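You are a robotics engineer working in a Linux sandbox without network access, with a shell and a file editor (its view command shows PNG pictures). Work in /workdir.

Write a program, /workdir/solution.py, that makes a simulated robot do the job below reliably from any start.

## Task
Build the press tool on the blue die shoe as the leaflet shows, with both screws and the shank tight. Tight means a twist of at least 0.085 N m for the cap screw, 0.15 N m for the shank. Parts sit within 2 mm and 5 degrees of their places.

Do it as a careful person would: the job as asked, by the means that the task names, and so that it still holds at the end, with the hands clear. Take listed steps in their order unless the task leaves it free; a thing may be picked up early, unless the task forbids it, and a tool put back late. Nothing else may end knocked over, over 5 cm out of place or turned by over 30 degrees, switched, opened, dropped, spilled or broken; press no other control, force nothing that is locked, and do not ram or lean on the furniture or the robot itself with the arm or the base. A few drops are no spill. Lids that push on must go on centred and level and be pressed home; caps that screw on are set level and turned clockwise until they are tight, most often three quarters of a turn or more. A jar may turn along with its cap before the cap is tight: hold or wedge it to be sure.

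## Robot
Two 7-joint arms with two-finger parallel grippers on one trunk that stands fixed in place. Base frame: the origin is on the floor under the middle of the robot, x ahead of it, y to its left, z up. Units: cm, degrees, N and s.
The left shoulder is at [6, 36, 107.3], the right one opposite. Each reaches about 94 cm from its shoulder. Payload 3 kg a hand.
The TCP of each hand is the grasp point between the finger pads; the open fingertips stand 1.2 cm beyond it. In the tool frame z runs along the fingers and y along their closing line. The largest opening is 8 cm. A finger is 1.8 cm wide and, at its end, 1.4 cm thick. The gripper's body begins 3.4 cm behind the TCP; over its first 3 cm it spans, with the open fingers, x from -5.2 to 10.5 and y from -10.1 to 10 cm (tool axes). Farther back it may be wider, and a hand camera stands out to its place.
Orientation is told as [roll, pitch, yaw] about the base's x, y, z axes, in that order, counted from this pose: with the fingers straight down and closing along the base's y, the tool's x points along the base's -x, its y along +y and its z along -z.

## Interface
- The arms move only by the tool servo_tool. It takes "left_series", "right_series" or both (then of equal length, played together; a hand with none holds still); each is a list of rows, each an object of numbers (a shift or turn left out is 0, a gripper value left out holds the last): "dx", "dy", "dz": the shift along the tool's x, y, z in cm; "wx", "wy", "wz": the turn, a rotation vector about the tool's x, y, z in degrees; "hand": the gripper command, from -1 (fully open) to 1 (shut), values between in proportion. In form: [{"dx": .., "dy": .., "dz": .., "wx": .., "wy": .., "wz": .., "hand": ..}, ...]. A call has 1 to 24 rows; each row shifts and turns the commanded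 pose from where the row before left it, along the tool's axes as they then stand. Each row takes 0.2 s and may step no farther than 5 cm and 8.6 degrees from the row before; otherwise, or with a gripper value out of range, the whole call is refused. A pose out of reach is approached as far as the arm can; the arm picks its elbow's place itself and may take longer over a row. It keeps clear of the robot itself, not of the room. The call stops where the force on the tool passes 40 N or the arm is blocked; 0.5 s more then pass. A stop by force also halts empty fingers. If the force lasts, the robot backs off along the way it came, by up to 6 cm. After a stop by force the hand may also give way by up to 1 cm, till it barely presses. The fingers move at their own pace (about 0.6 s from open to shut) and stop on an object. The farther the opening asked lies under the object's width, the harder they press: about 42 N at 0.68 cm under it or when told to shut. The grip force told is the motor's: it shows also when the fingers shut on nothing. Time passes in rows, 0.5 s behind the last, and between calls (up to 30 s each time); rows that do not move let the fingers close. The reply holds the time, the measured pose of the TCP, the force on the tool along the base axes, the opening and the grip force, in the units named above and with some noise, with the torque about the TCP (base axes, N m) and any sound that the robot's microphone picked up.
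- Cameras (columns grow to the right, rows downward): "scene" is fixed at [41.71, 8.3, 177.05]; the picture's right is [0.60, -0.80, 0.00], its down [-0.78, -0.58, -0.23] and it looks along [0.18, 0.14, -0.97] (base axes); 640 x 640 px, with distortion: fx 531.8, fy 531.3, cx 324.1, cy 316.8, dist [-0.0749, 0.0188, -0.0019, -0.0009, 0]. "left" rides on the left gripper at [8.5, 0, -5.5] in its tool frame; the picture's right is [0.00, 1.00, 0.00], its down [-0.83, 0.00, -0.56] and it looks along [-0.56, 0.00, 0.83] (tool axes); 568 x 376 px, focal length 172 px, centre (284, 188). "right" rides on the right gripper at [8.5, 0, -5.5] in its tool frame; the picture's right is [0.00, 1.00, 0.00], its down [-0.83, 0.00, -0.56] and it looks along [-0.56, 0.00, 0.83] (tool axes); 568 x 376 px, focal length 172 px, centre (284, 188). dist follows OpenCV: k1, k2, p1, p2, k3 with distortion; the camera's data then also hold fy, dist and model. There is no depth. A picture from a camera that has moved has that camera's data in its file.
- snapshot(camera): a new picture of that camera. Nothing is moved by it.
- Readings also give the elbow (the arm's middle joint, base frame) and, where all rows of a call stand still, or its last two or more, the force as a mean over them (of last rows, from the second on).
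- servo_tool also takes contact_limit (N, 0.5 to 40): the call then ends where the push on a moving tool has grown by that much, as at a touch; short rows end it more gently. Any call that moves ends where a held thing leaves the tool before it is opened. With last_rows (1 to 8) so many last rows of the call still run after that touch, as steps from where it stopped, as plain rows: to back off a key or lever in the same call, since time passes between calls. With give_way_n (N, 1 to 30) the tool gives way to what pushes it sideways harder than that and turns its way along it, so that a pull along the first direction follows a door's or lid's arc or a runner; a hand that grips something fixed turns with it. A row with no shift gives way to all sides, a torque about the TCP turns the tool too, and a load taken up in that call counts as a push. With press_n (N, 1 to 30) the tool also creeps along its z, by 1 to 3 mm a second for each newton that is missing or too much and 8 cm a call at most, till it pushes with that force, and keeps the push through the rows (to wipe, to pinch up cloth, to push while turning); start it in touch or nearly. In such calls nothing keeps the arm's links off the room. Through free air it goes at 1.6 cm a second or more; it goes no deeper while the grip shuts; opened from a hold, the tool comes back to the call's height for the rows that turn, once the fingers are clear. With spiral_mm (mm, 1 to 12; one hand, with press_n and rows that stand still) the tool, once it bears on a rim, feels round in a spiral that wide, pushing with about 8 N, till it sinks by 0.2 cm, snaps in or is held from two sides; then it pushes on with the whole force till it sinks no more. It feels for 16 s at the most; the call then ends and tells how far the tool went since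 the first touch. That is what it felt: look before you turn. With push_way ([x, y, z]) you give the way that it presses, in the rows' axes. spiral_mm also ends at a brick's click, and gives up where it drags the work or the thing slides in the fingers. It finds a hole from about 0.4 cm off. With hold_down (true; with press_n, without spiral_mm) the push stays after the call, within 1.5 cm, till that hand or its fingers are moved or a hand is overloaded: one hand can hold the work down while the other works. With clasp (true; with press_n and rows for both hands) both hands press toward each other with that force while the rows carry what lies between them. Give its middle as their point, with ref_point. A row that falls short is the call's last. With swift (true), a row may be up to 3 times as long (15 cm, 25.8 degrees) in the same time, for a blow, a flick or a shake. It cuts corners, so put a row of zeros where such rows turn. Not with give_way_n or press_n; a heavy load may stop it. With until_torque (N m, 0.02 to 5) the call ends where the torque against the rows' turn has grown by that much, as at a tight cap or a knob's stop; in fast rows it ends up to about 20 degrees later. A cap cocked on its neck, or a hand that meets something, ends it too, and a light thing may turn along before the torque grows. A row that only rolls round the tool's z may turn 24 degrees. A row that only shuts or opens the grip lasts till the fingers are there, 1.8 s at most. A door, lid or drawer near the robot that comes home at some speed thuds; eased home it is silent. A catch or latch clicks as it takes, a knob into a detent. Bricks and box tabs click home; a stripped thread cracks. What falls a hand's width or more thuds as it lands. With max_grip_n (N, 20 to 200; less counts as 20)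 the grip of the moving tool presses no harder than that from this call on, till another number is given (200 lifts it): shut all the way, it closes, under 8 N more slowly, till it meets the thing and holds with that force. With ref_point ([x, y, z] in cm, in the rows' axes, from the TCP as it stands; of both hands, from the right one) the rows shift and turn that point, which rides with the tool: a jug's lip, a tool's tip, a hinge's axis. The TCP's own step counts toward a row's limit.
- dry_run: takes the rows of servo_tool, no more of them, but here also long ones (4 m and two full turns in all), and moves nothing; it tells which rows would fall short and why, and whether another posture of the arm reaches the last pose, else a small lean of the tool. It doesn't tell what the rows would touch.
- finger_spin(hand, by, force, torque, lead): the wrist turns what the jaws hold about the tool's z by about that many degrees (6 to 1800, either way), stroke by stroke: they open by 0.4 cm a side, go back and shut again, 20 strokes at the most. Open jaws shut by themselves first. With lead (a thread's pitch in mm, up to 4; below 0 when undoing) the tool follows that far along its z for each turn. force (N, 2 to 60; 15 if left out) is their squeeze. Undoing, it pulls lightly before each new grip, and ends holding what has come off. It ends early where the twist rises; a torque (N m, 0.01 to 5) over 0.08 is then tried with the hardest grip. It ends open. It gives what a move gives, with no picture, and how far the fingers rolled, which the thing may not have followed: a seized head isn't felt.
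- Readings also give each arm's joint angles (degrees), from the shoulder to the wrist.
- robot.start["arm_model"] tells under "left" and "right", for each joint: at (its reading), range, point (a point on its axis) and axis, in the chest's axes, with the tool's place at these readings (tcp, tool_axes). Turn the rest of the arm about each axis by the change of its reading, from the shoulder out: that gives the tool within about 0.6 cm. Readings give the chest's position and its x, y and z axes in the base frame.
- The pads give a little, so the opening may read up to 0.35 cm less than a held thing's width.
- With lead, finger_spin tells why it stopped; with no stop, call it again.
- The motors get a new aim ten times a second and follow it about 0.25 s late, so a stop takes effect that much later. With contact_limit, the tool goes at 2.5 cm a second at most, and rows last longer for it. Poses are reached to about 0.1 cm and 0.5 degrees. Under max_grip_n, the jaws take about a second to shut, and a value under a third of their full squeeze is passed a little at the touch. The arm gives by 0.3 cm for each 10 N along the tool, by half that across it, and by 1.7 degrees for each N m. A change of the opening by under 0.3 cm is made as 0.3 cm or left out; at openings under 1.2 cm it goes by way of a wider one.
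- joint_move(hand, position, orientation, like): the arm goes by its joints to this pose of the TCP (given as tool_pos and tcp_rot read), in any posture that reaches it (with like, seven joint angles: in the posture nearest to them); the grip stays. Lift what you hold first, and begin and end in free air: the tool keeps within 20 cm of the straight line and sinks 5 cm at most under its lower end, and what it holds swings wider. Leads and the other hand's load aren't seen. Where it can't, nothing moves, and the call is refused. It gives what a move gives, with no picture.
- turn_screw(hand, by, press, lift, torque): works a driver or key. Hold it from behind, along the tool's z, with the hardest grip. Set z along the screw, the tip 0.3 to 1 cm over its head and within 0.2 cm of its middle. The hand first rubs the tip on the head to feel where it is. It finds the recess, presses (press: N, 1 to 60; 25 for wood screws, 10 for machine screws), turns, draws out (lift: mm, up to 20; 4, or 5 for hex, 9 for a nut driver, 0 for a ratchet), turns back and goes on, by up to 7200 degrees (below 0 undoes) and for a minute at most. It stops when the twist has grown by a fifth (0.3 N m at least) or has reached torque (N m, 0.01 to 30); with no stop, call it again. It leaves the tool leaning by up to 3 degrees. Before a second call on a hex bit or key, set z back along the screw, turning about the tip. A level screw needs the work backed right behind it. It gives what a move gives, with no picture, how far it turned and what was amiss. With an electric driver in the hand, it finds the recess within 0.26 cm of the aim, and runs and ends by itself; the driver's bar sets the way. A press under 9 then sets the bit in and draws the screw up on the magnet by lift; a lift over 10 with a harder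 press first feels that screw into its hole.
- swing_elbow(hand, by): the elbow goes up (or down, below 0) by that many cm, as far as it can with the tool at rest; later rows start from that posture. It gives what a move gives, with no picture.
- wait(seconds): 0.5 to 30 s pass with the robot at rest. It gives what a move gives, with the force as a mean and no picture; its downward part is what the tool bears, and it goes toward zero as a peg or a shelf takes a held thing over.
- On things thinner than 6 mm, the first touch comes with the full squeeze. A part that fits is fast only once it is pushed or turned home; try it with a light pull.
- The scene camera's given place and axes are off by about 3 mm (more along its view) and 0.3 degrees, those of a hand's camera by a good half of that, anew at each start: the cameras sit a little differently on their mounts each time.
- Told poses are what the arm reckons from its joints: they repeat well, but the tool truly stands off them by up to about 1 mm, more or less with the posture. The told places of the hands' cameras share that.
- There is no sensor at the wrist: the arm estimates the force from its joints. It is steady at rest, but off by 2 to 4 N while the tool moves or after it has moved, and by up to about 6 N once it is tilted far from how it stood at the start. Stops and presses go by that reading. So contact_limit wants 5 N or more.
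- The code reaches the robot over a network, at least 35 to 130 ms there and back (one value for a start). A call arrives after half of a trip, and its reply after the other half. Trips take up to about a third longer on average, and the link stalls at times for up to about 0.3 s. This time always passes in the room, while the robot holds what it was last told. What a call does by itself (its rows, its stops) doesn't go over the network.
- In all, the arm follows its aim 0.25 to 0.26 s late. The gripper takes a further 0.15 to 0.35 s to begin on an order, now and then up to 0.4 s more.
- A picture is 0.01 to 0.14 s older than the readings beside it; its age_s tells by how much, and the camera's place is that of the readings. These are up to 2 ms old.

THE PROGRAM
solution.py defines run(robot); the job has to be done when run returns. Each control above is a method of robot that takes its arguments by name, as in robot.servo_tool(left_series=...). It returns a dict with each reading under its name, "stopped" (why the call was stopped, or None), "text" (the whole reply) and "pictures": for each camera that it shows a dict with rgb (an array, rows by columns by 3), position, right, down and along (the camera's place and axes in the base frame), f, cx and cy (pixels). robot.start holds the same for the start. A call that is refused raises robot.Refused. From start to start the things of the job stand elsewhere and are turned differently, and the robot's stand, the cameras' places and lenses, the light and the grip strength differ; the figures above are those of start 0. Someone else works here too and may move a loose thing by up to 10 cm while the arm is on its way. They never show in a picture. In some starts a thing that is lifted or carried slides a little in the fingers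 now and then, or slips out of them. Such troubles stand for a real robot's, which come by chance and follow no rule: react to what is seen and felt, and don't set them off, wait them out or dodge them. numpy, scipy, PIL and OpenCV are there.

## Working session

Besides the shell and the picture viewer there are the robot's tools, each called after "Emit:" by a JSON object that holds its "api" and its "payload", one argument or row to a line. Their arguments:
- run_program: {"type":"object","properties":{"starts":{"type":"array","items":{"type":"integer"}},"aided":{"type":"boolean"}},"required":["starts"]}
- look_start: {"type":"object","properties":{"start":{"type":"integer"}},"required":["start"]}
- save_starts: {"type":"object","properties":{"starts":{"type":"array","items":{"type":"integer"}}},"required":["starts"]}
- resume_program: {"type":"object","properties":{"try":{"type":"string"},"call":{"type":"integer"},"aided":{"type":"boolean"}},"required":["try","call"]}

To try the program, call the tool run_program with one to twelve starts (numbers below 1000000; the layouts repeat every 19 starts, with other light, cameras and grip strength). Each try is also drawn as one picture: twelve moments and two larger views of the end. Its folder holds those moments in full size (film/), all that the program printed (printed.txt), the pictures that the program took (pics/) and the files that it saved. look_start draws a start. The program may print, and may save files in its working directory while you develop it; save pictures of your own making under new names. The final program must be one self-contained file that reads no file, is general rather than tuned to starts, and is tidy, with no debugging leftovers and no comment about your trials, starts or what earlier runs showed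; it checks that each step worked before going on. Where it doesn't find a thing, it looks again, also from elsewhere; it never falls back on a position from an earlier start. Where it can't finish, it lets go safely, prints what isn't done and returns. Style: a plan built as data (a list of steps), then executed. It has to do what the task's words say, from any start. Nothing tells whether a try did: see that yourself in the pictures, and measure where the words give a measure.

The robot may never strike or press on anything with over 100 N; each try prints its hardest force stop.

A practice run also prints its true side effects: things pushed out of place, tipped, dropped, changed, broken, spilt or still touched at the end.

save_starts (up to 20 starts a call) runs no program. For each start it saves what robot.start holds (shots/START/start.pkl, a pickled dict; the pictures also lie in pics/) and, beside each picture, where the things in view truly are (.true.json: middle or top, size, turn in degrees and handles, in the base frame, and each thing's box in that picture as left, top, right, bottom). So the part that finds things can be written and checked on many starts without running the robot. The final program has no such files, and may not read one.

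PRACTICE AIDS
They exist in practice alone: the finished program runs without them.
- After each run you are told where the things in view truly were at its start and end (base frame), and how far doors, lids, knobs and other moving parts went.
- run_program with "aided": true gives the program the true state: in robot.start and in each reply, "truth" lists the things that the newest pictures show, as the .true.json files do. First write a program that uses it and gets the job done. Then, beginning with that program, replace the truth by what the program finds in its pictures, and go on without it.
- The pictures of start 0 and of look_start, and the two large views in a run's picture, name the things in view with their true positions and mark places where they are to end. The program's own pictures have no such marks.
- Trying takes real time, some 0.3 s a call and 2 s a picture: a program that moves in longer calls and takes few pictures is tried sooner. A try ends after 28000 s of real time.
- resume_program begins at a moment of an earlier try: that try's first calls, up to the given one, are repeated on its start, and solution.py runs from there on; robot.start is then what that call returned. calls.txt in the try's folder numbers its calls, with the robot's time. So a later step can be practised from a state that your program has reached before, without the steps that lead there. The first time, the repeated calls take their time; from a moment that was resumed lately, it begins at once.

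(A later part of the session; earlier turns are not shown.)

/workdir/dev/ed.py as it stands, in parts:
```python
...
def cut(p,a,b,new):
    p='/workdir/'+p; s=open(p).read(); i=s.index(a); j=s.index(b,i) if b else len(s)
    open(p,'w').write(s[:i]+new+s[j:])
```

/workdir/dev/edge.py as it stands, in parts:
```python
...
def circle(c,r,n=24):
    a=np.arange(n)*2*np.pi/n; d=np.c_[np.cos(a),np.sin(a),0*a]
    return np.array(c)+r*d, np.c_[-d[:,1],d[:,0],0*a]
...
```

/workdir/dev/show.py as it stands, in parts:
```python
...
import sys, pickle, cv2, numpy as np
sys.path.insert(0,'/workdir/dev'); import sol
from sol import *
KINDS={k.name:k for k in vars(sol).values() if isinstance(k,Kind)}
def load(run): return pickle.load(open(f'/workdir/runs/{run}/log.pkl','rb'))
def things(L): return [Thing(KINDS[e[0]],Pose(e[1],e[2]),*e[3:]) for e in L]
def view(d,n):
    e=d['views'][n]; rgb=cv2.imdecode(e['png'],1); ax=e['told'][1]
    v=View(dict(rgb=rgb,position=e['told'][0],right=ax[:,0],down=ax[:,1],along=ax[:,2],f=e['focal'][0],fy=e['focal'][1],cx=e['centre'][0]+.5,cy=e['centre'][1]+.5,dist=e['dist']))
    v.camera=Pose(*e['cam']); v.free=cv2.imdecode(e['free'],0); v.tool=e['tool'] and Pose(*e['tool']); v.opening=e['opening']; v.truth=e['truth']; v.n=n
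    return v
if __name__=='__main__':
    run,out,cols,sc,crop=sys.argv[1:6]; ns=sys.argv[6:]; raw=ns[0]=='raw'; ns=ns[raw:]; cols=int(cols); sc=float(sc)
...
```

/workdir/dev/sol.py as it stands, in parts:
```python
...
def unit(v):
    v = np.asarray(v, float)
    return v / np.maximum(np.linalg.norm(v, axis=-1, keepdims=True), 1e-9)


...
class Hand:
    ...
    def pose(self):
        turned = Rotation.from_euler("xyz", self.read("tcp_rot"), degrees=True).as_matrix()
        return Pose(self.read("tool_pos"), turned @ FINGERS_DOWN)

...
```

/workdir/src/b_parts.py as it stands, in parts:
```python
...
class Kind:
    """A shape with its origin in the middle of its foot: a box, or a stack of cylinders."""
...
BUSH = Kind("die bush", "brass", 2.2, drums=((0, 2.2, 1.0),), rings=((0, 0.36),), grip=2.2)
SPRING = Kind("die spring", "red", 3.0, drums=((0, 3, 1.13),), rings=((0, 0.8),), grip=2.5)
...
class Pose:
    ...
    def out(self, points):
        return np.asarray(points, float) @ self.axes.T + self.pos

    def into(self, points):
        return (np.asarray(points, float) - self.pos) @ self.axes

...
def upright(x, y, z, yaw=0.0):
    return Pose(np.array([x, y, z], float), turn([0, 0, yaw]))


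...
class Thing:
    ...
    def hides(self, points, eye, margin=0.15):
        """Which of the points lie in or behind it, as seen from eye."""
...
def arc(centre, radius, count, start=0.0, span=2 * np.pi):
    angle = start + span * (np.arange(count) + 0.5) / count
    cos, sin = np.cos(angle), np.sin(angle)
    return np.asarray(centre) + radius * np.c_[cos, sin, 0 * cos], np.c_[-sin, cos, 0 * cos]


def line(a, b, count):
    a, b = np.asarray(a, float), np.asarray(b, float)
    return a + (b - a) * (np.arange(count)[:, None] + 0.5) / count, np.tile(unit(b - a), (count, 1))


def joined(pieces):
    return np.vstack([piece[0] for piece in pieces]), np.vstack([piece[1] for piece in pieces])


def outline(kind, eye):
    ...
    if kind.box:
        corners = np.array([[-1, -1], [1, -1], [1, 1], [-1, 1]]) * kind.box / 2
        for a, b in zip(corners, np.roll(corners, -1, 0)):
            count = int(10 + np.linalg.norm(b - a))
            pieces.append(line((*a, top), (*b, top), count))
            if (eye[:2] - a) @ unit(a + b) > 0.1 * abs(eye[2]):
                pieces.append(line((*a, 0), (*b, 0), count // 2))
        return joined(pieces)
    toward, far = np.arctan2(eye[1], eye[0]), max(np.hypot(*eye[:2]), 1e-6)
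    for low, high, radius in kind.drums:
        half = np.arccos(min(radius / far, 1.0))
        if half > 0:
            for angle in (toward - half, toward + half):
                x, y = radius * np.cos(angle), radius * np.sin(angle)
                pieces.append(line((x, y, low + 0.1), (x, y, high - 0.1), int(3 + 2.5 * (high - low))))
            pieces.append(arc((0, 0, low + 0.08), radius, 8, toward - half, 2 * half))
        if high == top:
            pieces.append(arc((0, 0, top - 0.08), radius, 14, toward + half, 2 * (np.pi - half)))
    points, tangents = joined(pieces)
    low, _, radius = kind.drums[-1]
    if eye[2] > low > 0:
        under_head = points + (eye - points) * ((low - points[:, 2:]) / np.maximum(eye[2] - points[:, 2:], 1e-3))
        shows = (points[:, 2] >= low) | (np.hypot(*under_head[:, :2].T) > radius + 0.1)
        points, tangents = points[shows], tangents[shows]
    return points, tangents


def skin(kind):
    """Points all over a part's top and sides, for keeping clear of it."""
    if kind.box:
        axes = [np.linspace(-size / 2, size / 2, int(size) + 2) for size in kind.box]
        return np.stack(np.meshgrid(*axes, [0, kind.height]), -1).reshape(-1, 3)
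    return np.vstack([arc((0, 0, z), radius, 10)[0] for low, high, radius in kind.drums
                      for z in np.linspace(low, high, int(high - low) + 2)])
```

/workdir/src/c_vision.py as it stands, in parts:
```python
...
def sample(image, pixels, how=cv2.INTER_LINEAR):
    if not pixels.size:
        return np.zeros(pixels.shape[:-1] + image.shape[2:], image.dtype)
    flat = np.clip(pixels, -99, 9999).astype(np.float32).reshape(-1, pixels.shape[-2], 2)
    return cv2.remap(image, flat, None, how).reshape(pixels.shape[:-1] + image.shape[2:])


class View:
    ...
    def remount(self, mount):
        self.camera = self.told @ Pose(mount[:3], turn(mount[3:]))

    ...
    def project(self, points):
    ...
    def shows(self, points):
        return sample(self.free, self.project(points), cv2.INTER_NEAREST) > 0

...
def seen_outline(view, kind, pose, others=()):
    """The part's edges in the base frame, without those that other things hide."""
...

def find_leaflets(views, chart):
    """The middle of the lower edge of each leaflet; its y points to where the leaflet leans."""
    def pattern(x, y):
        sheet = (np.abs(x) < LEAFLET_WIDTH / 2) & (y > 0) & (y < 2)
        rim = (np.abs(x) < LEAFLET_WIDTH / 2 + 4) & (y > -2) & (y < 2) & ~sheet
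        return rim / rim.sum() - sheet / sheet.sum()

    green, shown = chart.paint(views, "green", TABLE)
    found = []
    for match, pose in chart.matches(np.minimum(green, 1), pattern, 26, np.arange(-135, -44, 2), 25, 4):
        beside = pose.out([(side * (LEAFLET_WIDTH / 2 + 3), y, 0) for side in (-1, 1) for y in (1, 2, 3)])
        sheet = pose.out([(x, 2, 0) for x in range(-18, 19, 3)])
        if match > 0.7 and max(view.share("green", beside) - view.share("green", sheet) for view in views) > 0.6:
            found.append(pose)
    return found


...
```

Emit:
{"api": "run_program", "payload": {
  "starts": [11,12,15,16,17,18],
  "aided": true
}}

```text
start 11: the program ran to its end; ended at 494 s after 251 calls; force stops 0; side effects: none; picture: runs/020_start11/film.png
truly, at the start (base frame, cm): guide pillar middle [69.5, 39.9, 79.3], turned -74.0 degrees; die bush middle [75.2, -4.7, 75.1], turned -127.0 degrees; die spring middle [49.1, 8.8, 75.5], turned 61.0 degrees; punch middle [70.7, 35.5, 77.3], turned -74.0 degrees; guide pillar middle [64.9, 38.5, 79.3], turned -74.0 degrees; die bush middle [54.2, 16.8, 75.1], turned -138.0 degrees; die spring middle [49.7, 32.1, 75.5], turned 51.0 degrees; punch middle [66.1, 34.2, 77.3], turned -74.0 degrees; stripper plate middle [52.3, -18.7, 75.8], turned -100.0 degrees; punch plate middle [59.4, -19.9, 76.0], turned -100.0 degrees; clamp bridge middle [66.5, -21.2, 76.3], turned -100.0 degrees; cap screw middle [71.9, 31.7, 76.7], turned -74.0 degrees; cap screw middle [67.3, 30.4, 76.7], turned -74.0 degrees; shank middle [71.0, 26.2, 77.6], turned -74.0 degrees; hex driver middle [80.4, -22.5, 80.9], turned -59.0 degrees; wooden rest middle [59.4, -19.9, 74.7], turned -100.0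 degrees
truly, at the end (base frame, cm): guide pillar middle [64.8, 18.6, 74.7], turned -2.0 degrees; die bush middle [72.2, -2.1, 75.1], turned -133.0 degrees; die spring middle [52.2, 6.2, 75.5], turned 60.0 degrees; punch middle [70.7, 35.5, 77.3], turned -73.0 degrees; guide pillar middle [60.4, 28.3, 74.7], turned -67.0 degrees; die bush middle [56.3, 16.7, 75.0], turned -84.0 degrees; die spring middle [53.2, 30.4, 75.2], turned 90.0 degrees; punch middle [66.1, 34.2, 77.3], turned -71.0 degrees; stripper plate middle [52.9, -18.0, 75.8], turned -100.0 degrees; punch plate middle [60.6, -15.9, 76.0], turned -100.0 degrees; clamp bridge middle [66.9, -12.1, 75.8], turned -107.0 degrees; cap screw middle [72.0, 31.7, 76.8], turned -61.0 degrees; cap screw middle [67.6, 23.7, 77.0], turned -132.0 degrees; shank middle [70.9, 26.2, 77.6], turned -74.0 degrees; wooden rest middle [59.4, -19.9, 74.7], turned -100.0 degrees; white tool block middle [69.3, 32.0, 75.3], turned -74.0 degrees

start 12: the program ran to its end; ended at 432 s after 222 calls; force stops 0; side effects: none; picture: runs/020_start12/film.png
truly, at the start (base frame, cm): guide pillar middle [73.2, 40.9, 79.3], turned -108.0 degrees; die bush middle [54.9, 11.6, 75.1], turned -100.0 degrees; die spring middle [80.7, 9.3, 75.5], turned 126.0 degrees; punch middle [71.8, 36.6, 77.3], turned -108.0 degrees; guide pillar middle [68.7, 42.4, 79.3], turned -108.0 degrees; die bush middle [82.3, -2.4, 75.1], turned -123.0 degrees; die spring middle [65.4, 21.0, 75.5], turned 25.0 degrees; punch middle [67.3, 38.1, 77.3], turned -108.0 degrees; stripper plate middle [59.1, -14.3, 75.8], turned -90.0 degrees; punch plate middle [66.3, -14.2, 76.0], turned -90.0 degrees; clamp bridge middle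 [73.5, -14.2, 76.3], turned -90.0 degrees; cap screw middle [70.6, 32.8, 76.7], turned -108.0 degrees; cap screw middle [66.0, 34.3, 76.7], turned -108.0 degrees; shank middle [66.8, 28.8, 77.6], turned -108.0 degrees; white tool block middle [68.6, 34.5, 75.3], turned -108.0 degrees; new wheel middle [70.0, 72.0, 75.6], turned -90.0 degrees
truly, at the end (base frame, cm): guide pillar middle [72.3, 26.2, 78.5], turned -108.0 degrees; die bush middle [54.9, 11.6, 75.1], turned -99.0 degrees; die spring middle [80.7, 9.2, 75.5], turned 126.0 degrees; punch middle [71.9, 36.7, 77.3], turned -110.0 degrees; guide pillar middle [69.0, 29.0, 77.3], turned 176.0 degrees; die bush middle [81.5, -1.8, 75.1], turned -127.0 degrees; die spring middle [67.3, 18.3, 75.5], turned 24.0 degrees; punch middle [67.3, 38.1, 77.3], turned -108.0 degrees; stripper plate middle [58.9, -14.0, 75.8], turned -90.0 degrees; punch plate middle [66.1, -14.2, 76.0], turned -90.0 degrees; clamp bridge middle [72.4, -6.3, 76.8], turned -91.0 degrees; cap screw middle [70.6, 32.8, 76.7], turned -108.0 degrees; cap screw middle [66.0, 34.3, 76.7], turned -108.0 degrees; shank middle [66.8, 28.8, 77.6], turned -108.0 degrees; wooden rest middle [66.3, -14.2, 74.7], turned -90.0 degrees; white tool block middle [68.6, 34.5, 75.3], turned -108.0 degrees

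start 15: the program ran to its end; ended at 522 s after 255 calls; force stops 0; side effects: none; picture: runs/020_start15/film.png
truly, at the start (base frame, cm): guide pillar middle [51.0, 23.5, 79.3], turned -89.0 degrees; die bush middle [77.0, -2.9, 75.1], turned 8.0 degrees; die spring middle [76.1, 13.7, 75.5], turned -78.0 degrees; punch middle [51.1, 19.0, 77.3], turned -89.0 degrees; guide pillar middle [46.2, 23.4, 79.3], turned -89.0 degrees; die bush middle [73.1, 3.8, 75.1], turned 91.0 degrees; die spring middle [61.0, 3.8, 75.5], turned 106.0 degrees; punch middle [46.3, 18.9, 77.3], turned -89.0 degrees; stripper plate middle [47.6, -30.2, 75.8], turned -82.0 degrees; punch plate middle [54.7, -29.2, 76.0], turned -82.0 degrees; clamp bridge middle [61.8, -28.2, 76.3], turned -82.0 degrees; cap screw middle [51.2, 15.0, 76.7], turned -89.0 degrees; cap screw middle [46.4, 14.9, 76.7], turned -89.0 degrees; shank middle [48.9, 10.0, 77.6], turned -89.0 degrees; wooden rest middle [54.7, -29.2, 74.7], turned -82.0 degrees; white tool block middle [48.8, 16.0, 75.3], turned -89.0 degrees
truly, at the end (base frame, cm): guide pillar middle [58.3, 5.8, 74.7], turned -144.0 degrees; die bush middle [66.1, -6.4, 75.1], turned 8.0 degrees; die spring middle [75.9, 13.7, 75.5], turned -78.0 degrees; punch middle [58.0, 4.1, 74.5], turned 40.0 degrees; guide pillar middle [46.1, 23.5, 79.3], turned -88.0 degrees; die bush middle [73.2, 3.8, 75.1], turned 91.0 degrees; die spring middle [61.7, 4.2, 75.5], turned 111.0 degrees; punch middle [46.3, 18.9, 77.3], turned -90.0 degrees; stripper plate middle [49.5, -21.3, 75.3], turned -90.0 degrees; punch plate middle [54.6, -29.1, 76.0], turned -83.0 degrees; clamp bridge middle [61.6, -28.2, 76.3], turned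 -83.0 degrees; cap screw middle [62.9, 10.2, 74.4], turned -155.0 degrees; cap screw middle [46.6, 15.0, 76.8], turned -88.0 degrees; shank middle [52.8, 5.4, 75.2], turned -89.0 degrees; hex driver middle [57.9, -42.5, 80.9], turned -82.0 degrees; wooden rest middle [54.7, -29.2, 74.7], turned -82.0 degrees

start 16: the program ran to its end; ended at 434 s after 221 calls; force stops 0; side effects: none; picture: runs/020_start16/film.png
truly, at the start (base frame, cm): guide pillar middle [66.2, 32.6, 79.3], turned -93.0 degrees; die bush middle [80.7, 8.7, 75.1], turned -176.0 degrees; die spring middle [82.4, 13.4, 75.5], turned 145.0 degrees; punch middle [66.0, 28.1, 77.3], turned -93.0 degrees; guide pillar middle [61.4, 32.8, 79.3], turned -93.0 degrees; die bush middle [57.0, 10.6, 75.1], turned -156.0 degrees; die spring middle [74.3, 30.4, 75.5], turned 111.0 degrees; punch middle [61.2, 28.3, 77.3], turned -93.0 degrees; stripper plate middle [61.6, -21.8, 75.8], turned -78.0 degrees; punch plate middle [68.7, -20.2, 76.0], turned -78.0 degrees; clamp bridge middle [75.7, -18.7, 76.3], turned -78.0 degrees; cap screw middle [65.8, 24.1, 76.7], turned -93.0 degrees; cap screw middle [61.0, 24.3, 76.7], turned -93.0 degrees; shank middle [63.2, 19.2, 77.6], turned -93.0 degrees; white tool block middle [63.4, 25.2, 75.3], turned -93.0 degrees; wooden rest middle [68.7, -20.2, 74.7], turned -78.0 degrees
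truly, at the end (base frame, cm): guide pillar middle [69.3, 22.2, 74.7], turned 167.0 degrees; die bush middle [80.8, 8.9, 75.1], turned -176.0 degrees; die spring middle [82.6, 13.4, 75.5], turned 146.0 degrees; punch middle [66.6, 19.7, 77.1], turned -17.0 degrees; guide pillar middle [62.5, 26.4, 77.3], turned 15.0 degrees; die bush middle [57.8, 10.2, 75.1], turned -156.0 degrees; die spring middle [82.0, 10.9, 75.1], turned 49.0 degrees; punch middle [64.4, 24.6, 77.8], turned 86.0 degrees; stripper plate middle [61.8, -21.7, 75.8], turned -77.0 degrees; punch plate middle [68.8, -19.1, 76.0], turned -77.0 degrees; clamp bridge middle [75.7, -18.6, 76.3], turned -77.0 degrees; cap screw middle [65.7, 24.2, 76.8], turned -82.0 degrees; cap screw middle [60.9, 24.2, 76.7], turned -83.0 degrees; shank middle [67.7, 9.0, 78.3], turned -92.0 degrees; white tool block middle [63.2, 25.1, 75.3], turned -92.0 degrees; wooden rest middle [68.7, -20.2, 74.7], turned -78.0 degrees

start 17: the program ran to its end; ended at 445 s after 231 calls; force stops 0; side effects: none; picture: runs/020_start17/film.png
truly, at the start (base frame, cm): guide pillar middle [60.4, 40.9, 79.3], turned -100.0 degrees; die bush middle [64.4, 11.9, 75.1], turned -177.0 degrees; die spring middle [63.8, 3.1, 75.5], turned -15.0 degrees; punch middle [59.6, 36.5, 77.3], turned -100.0 degrees; guide pillar middle [55.7, 41.7, 79.3], turned -100.0 degrees; die bush middle [68.6, 6.6, 75.1], turned 154.0 degrees; die spring middle [43.2, 19.2, 75.5], turned -35.0 degrees; punch middle [54.9, 37.3, 77.3], turned -100.0 degrees; stripper plate middle [46.1, -13.7, 75.8], turned -102.0 degrees; punch plate middle [53.1, -15.2, 76.0], turned -102.0 degrees; clamp bridge middle [60.2,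 -16.6, 76.3], turned -102.0 degrees; cap screw middle [58.9, 32.5, 76.7], turned -100.0 degrees; cap screw middle [54.2, 33.4, 76.7], turned -100.0 degrees; shank middle [55.7, 28.0, 77.6], turned -100.0 degrees; white tool block middle [56.7, 33.9, 75.3], turned -100.0 degrees; hex driver middle [73.6, -21.5, 80.9], turned -81.0 degrees
truly, at the end (base frame, cm): guide pillar middle [77.1, 28.4, 74.7], turned -176.0 degrees; die bush middle [65.7, 10.7, 75.0], turned 115.0 degrees; die spring middle [63.9, 3.1, 75.5], turned -15.0 degrees; punch middle [59.6, 36.4, 77.3], turned -114.0 degrees; guide pillar middle [52.4, 30.9, 77.3], turned -50.0 degrees; die bush middle [66.3, 7.3, 75.0], turned 85.0 degrees; die spring middle [48.4, 16.6, 75.5], turned -31.0 degrees; punch middle [57.5, 19.3, 74.9], turned 168.0 degrees; stripper plate middle [48.7, -7.7, 75.5], turned -100.0 degrees; punch plate middle [53.1, -15.2, 76.0], turned -102.0 degrees; clamp bridge middle [60.1, -16.8, 76.3], turned -102.0 degrees; cap screw middle [59.0, 32.6, 76.7], turned -100.0 degrees; cap screw middle [54.0, 33.4, 76.8], turned -102.0 degrees; shank middle [55.8, 19.9, 75.9], turned -95.0 degrees; hex driver middle [73.6, -21.5, 80.9], turned -81.0 degrees; white tool block middle [56.7, 33.9, 75.3], turned -100.0 degrees

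start 18: the program ran to its end; ended at 398 s after 212 calls; force stops 0; side effects: none; picture: runs/020_start18/film.png
truly, at the start (base frame, cm): guide pillar middle [64.2, 24.7, 79.3], turned -101.0 degrees; die bush middle [79.3, 4.9, 75.1], turned -60.0 degrees; die spring middle [82.3, -9.5, 75.5], turned 44.0 degrees; punch middle [63.3, 20.3, 77.3], turned -101.0 degrees; guide pillar middle [59.5, 25.7, 79.3], turned -101.0 degrees; die bush middle [78.0, 23.2, 75.1], turned -120.0 degrees; die spring middle [77.8, -2.8, 75.5], turned -82.0 degrees; punch middle [58.6, 21.2, 77.3], turned -101.0 degrees; stripper plate middle [59.7, -34.5, 75.8], turned -86.0 degrees; punch plate middle [66.9, -34.0, 76.0], turned -86.0 degrees; clamp bridge middle [74.1, -33.5, 76.3], turned -86.0 degrees; cap screw middle [62.6, 16.4, 76.7], turned -101.0 degrees; cap screw middle [57.9, 17.3, 76.7], turned -101.0 degrees; shank middle [59.3, 11.9, 77.6], turned -101.0 degrees; hex driver middle [83.7, -28.5, 80.9], turned -84.0 degrees; wooden rest middle [66.9, -34.0, 74.7], turned -86.0 degrees
truly, at the end (base frame, cm): guide pillar middle [64.6, 22.1, 81.1], turned -101.0 degrees; die bush middle [79.5, 4.9, 75.1], turned -60.0 degrees; die spring middle [82.4, -11.1, 75.2], turned -1.0 degrees; punch middle [63.3, 20.3, 77.3], turned -101.0 degrees; guide pillar middle [61.1, 14.7, 77.3], turned 5.0 degrees; die bush middle [75.7, 14.1, 75.1], turned -99.0 degrees; die spring middle [77.7, -2.9, 75.5], turned -82.0 degrees; punch middle [58.6, 21.2, 77.3], turned -101.0 degrees; stripper plate middle [62.5, -25.5, 75.3], turned -104.0 degrees; punch plate middle [67.0, -34.0, 76.0], turned -87.0 degrees; clamp bridge middle [74.2, -33.5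, 76.3], turned -86.0 degrees; cap screw middle [62.7, 16.3, 76.8], turned -100.0 degrees; cap screw middle [57.9, 17.3, 76.7], turned -101.0 degrees; shank middle [59.3, 12.0, 77.6], turned -100.0 degrees; white tool block middle [60.4, 17.8, 75.3], turned -101.0 degrees; wooden rest middle [66.9, -34.0, 74.7], turned -86.0 degrees
```

```bash
cd /workdir; grep -h TROUBLE runs/020_*/log.txt | cut -c1-200; cat > dev/drops.py <<'E'
import sys,glob; sys.path.insert(0,'/workdir/dev')
from show import *
np.set_printoptions(precision=2, suppress=True, linewidth=200)
def drops(pat='020_*'):
    for r in sorted(glob.glob('/workdir/runs/'+pat)):
        r=r.split('/')[-1]; d=load(r); prev=[]
        for s in d['steps']:
            if s['name']!='DROP': continue
            kind=KINDS[s['kind']]; th=things(s['things']); known=[t.pose.out([0,0,kind.height/2]) for t in th if t.kind is kind]+[c for k,c in prev if k is kind]
            T={}
            for n in s['views']:
                for t in d['views'][n]['truth']: T[t['name'],tuple(np.round(t['centre']))]=t
            c=[t for t in T.values() if t['name']==kind.name]
            if not c: continue
            t=max(c,key=lambda t:min([np.linalg.norm(k-t['centre']) for k in known]+[99]))
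            prev.append((kind,np.array(t['centre'])))
            home=Pose(*s['home']); athome=np.linalg.norm(home.out([0,0,kind.height/2])-t['centre'])<.6 and t['tilt']<10
            yield dict(run=r,d=d,kind=kind,things=th,views=s['views'],truth=t,spot=s['spot'],home=home,athome=athome,all=list(T.values()),leaflets=[Pose(*p) for p in s['leaflets']])
if __name__=='__main__':
    ims=[]
    for e in drops():
        t=e['truth']
        if e['athome'] or (e['kind'] in (BUSH,SPRING) and t['tilt']<5): continue
        vs=[view(e['d'],n) for n in e['views']]; c=np.array(t['centre'])
        v=max(vs,key=lambda v:v.shows(c[None])[0]*unit(v.camera.pos-c)[2])
        g=np.arange(-9,9,.09); P=np.dstack([*np.meshgrid(-g,-g)[::-1],np.zeros((len(g),)*2)])+c
        im=sample(v.rgb,v.project(P),cv2.INTER_CUBIC).clip(0,255).astype(np.uint8).copy()
        cv2.putText(im,'%s %d %s t%d'%(e['run'][9:],e['views'][0],e['kind'].name[-6:],t['tilt']),(2,12),0,.42,(255,0,255)); ims.append(im)
    while len(ims)%8: ims.append(0*ims[0])
    cv2.imwrite('/tmp/o.png',np.vstack([np.hstack(ims[i:i+8]) for i in range(0,len(ims),8)])[...,::-1])
E
python3 dev/drops.py
```

```text
203 t410 TROUBLE the fingers met something over the cap screw
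208 t416 TROUBLE the fingers met something over the cap screw
213 t421 TROUBLE the fingers met something over the shank
121 t240 TROUBLE the fingers met something over the die spring
192 t392 TROUBLE the fingers met something over the cap screw
197 t396 TROUBLE the fingers met something over the cap screw
138 t272 TROUBLE the fingers met something over the punch plate
207 t408 TROUBLE the fingers met something over the cap screw
154 t298 TROUBLE the fingers met something over the punch
159 t302 TROUBLE the fingers met something over the punch
181 t345 TROUBLE the fingers met something over the cap screw
186 t350 TROUBLE the fingers met something over the cap screw
```

View /tmp/o.png

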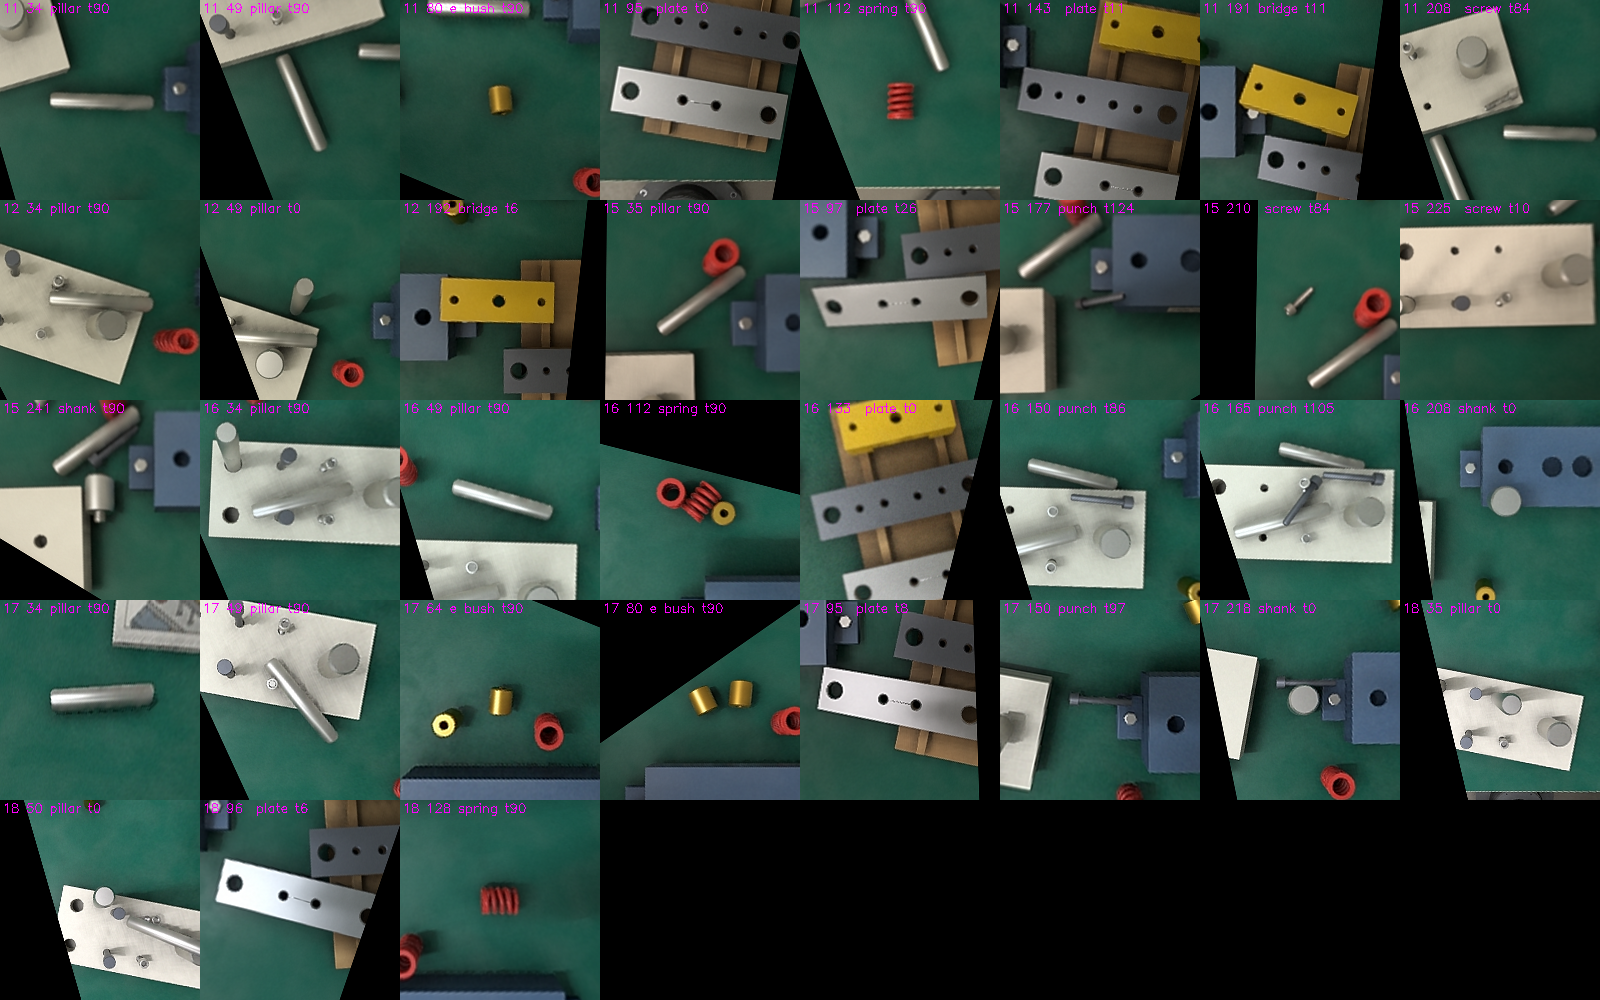

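```bash
cd /workdir
cat > /tmp/e.py <<'E'
import sys; sys.path.insert(0,'dev')
from ed import *
cut('src/b_parts.py','    toward, far = ','def skin','''    toward, far = np.arctan2(eye[1], eye[0]), max(np.hypot(*eye[:2]), 1e-6)
    for low, high, radius in kind.drums:
        half = np.arccos(min(radius / far, 1.0))
        for angle in (toward - half, toward + half) if half else ():
            x, y = radius * np.cos(angle), radius * np.sin(angle)
            pieces.append(line((x, y, low + 0.1), (x, y, high - 0.1), int(3 + 2.5 * (high - low))))
        for z, faces_eye in [(low + 0.08, eye[2] < low)] + [(top - 0.08, eye[2] > top)] * (high == top):
            if faces_eye:
                pieces.append(arc((0, 0, z), radius, 14, toward + half, 2 * (np.pi - half)))
            elif half:
                pieces.append(arc((0, 0, z), radius, 8, toward - half, 2 * half))
    points, tangents = joined(pieces)
    shows = ~Thing(kind, upright(0, 0, 0)).hides(points, eye, -0.05)
    return points[shows], tangents[shows]


''')
E
python3 /tmp/e.py; cat > src/cc_tmp.py <<'E'
E
rm src/cc_tmp.py; git init -q . 2>/dev/null; printf 'runs\nshots\npics\n__pycache__\nstart0\n' > .gitignore; git add -A >/dev/null 2>&1; git commit -qm "state before recovery rewrite" 2>&1 | tail -1
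mv src/h_plan.py src/i_plan.py; mv src/g_screws.py src/h_screws.py; mv src/f_handling.py src/g_handling.py; mv src/e_bench.py src/f_bench.py; mv src/d_arm.py src/e_arm.py
cat > /tmp/a.py <<'E'
import sys; sys.path.insert(0,'dev')
from show import *
d=load('020_start17'); sh=things(d['steps'][2]['things'])[0]; ims=[]
ns=[n for n in sorted(d['views']) if d['steps'][1]['n'] < n <= d['steps'][2]['n']]
for n,cx in ((ns[1],None),(ns[2],1)):
    v=view(d,n); v.remount(d['steps'][2]['mounts'][1]); s=cx or np.sign(sh.pose.into(v.camera.pos)[0])
    c=v.project(sh.pose.out([s*9.5,0,1])).astype(int); l,t=max(c[0]-50,0),max(c[1]-40,0); sc=8
    im=cv2.resize(v.rgb[t:t+80,l:l+100].astype(np.uint8),None,fx=sc,fy=sc,interpolation=cv2.INTER_CUBIC)
    for k,p in ((Kind('','',1.0,box=(2.4,3.6)),upright(s*9.7,0,0)),(Kind('','',.5,drums=((0,.5,.55),)),upright(s*9.7,0,1.0))):
        for q in v.project(seen_outline(v,k,sh.pose@p)[0]): cv2.circle(im,tuple(np.round(((q+.5-[l,t])*sc-.5)).astype(int).tolist()),2,(255,0,255),-1)
    ims.append(im)
cv2.imwrite('/tmp/o.png',np.hstack(ims)[...,::-1])
E
dev/build.sh dev/wrap.py; python3 /tmp/a.py
```

```text
bash: line 105: git: command not found
```

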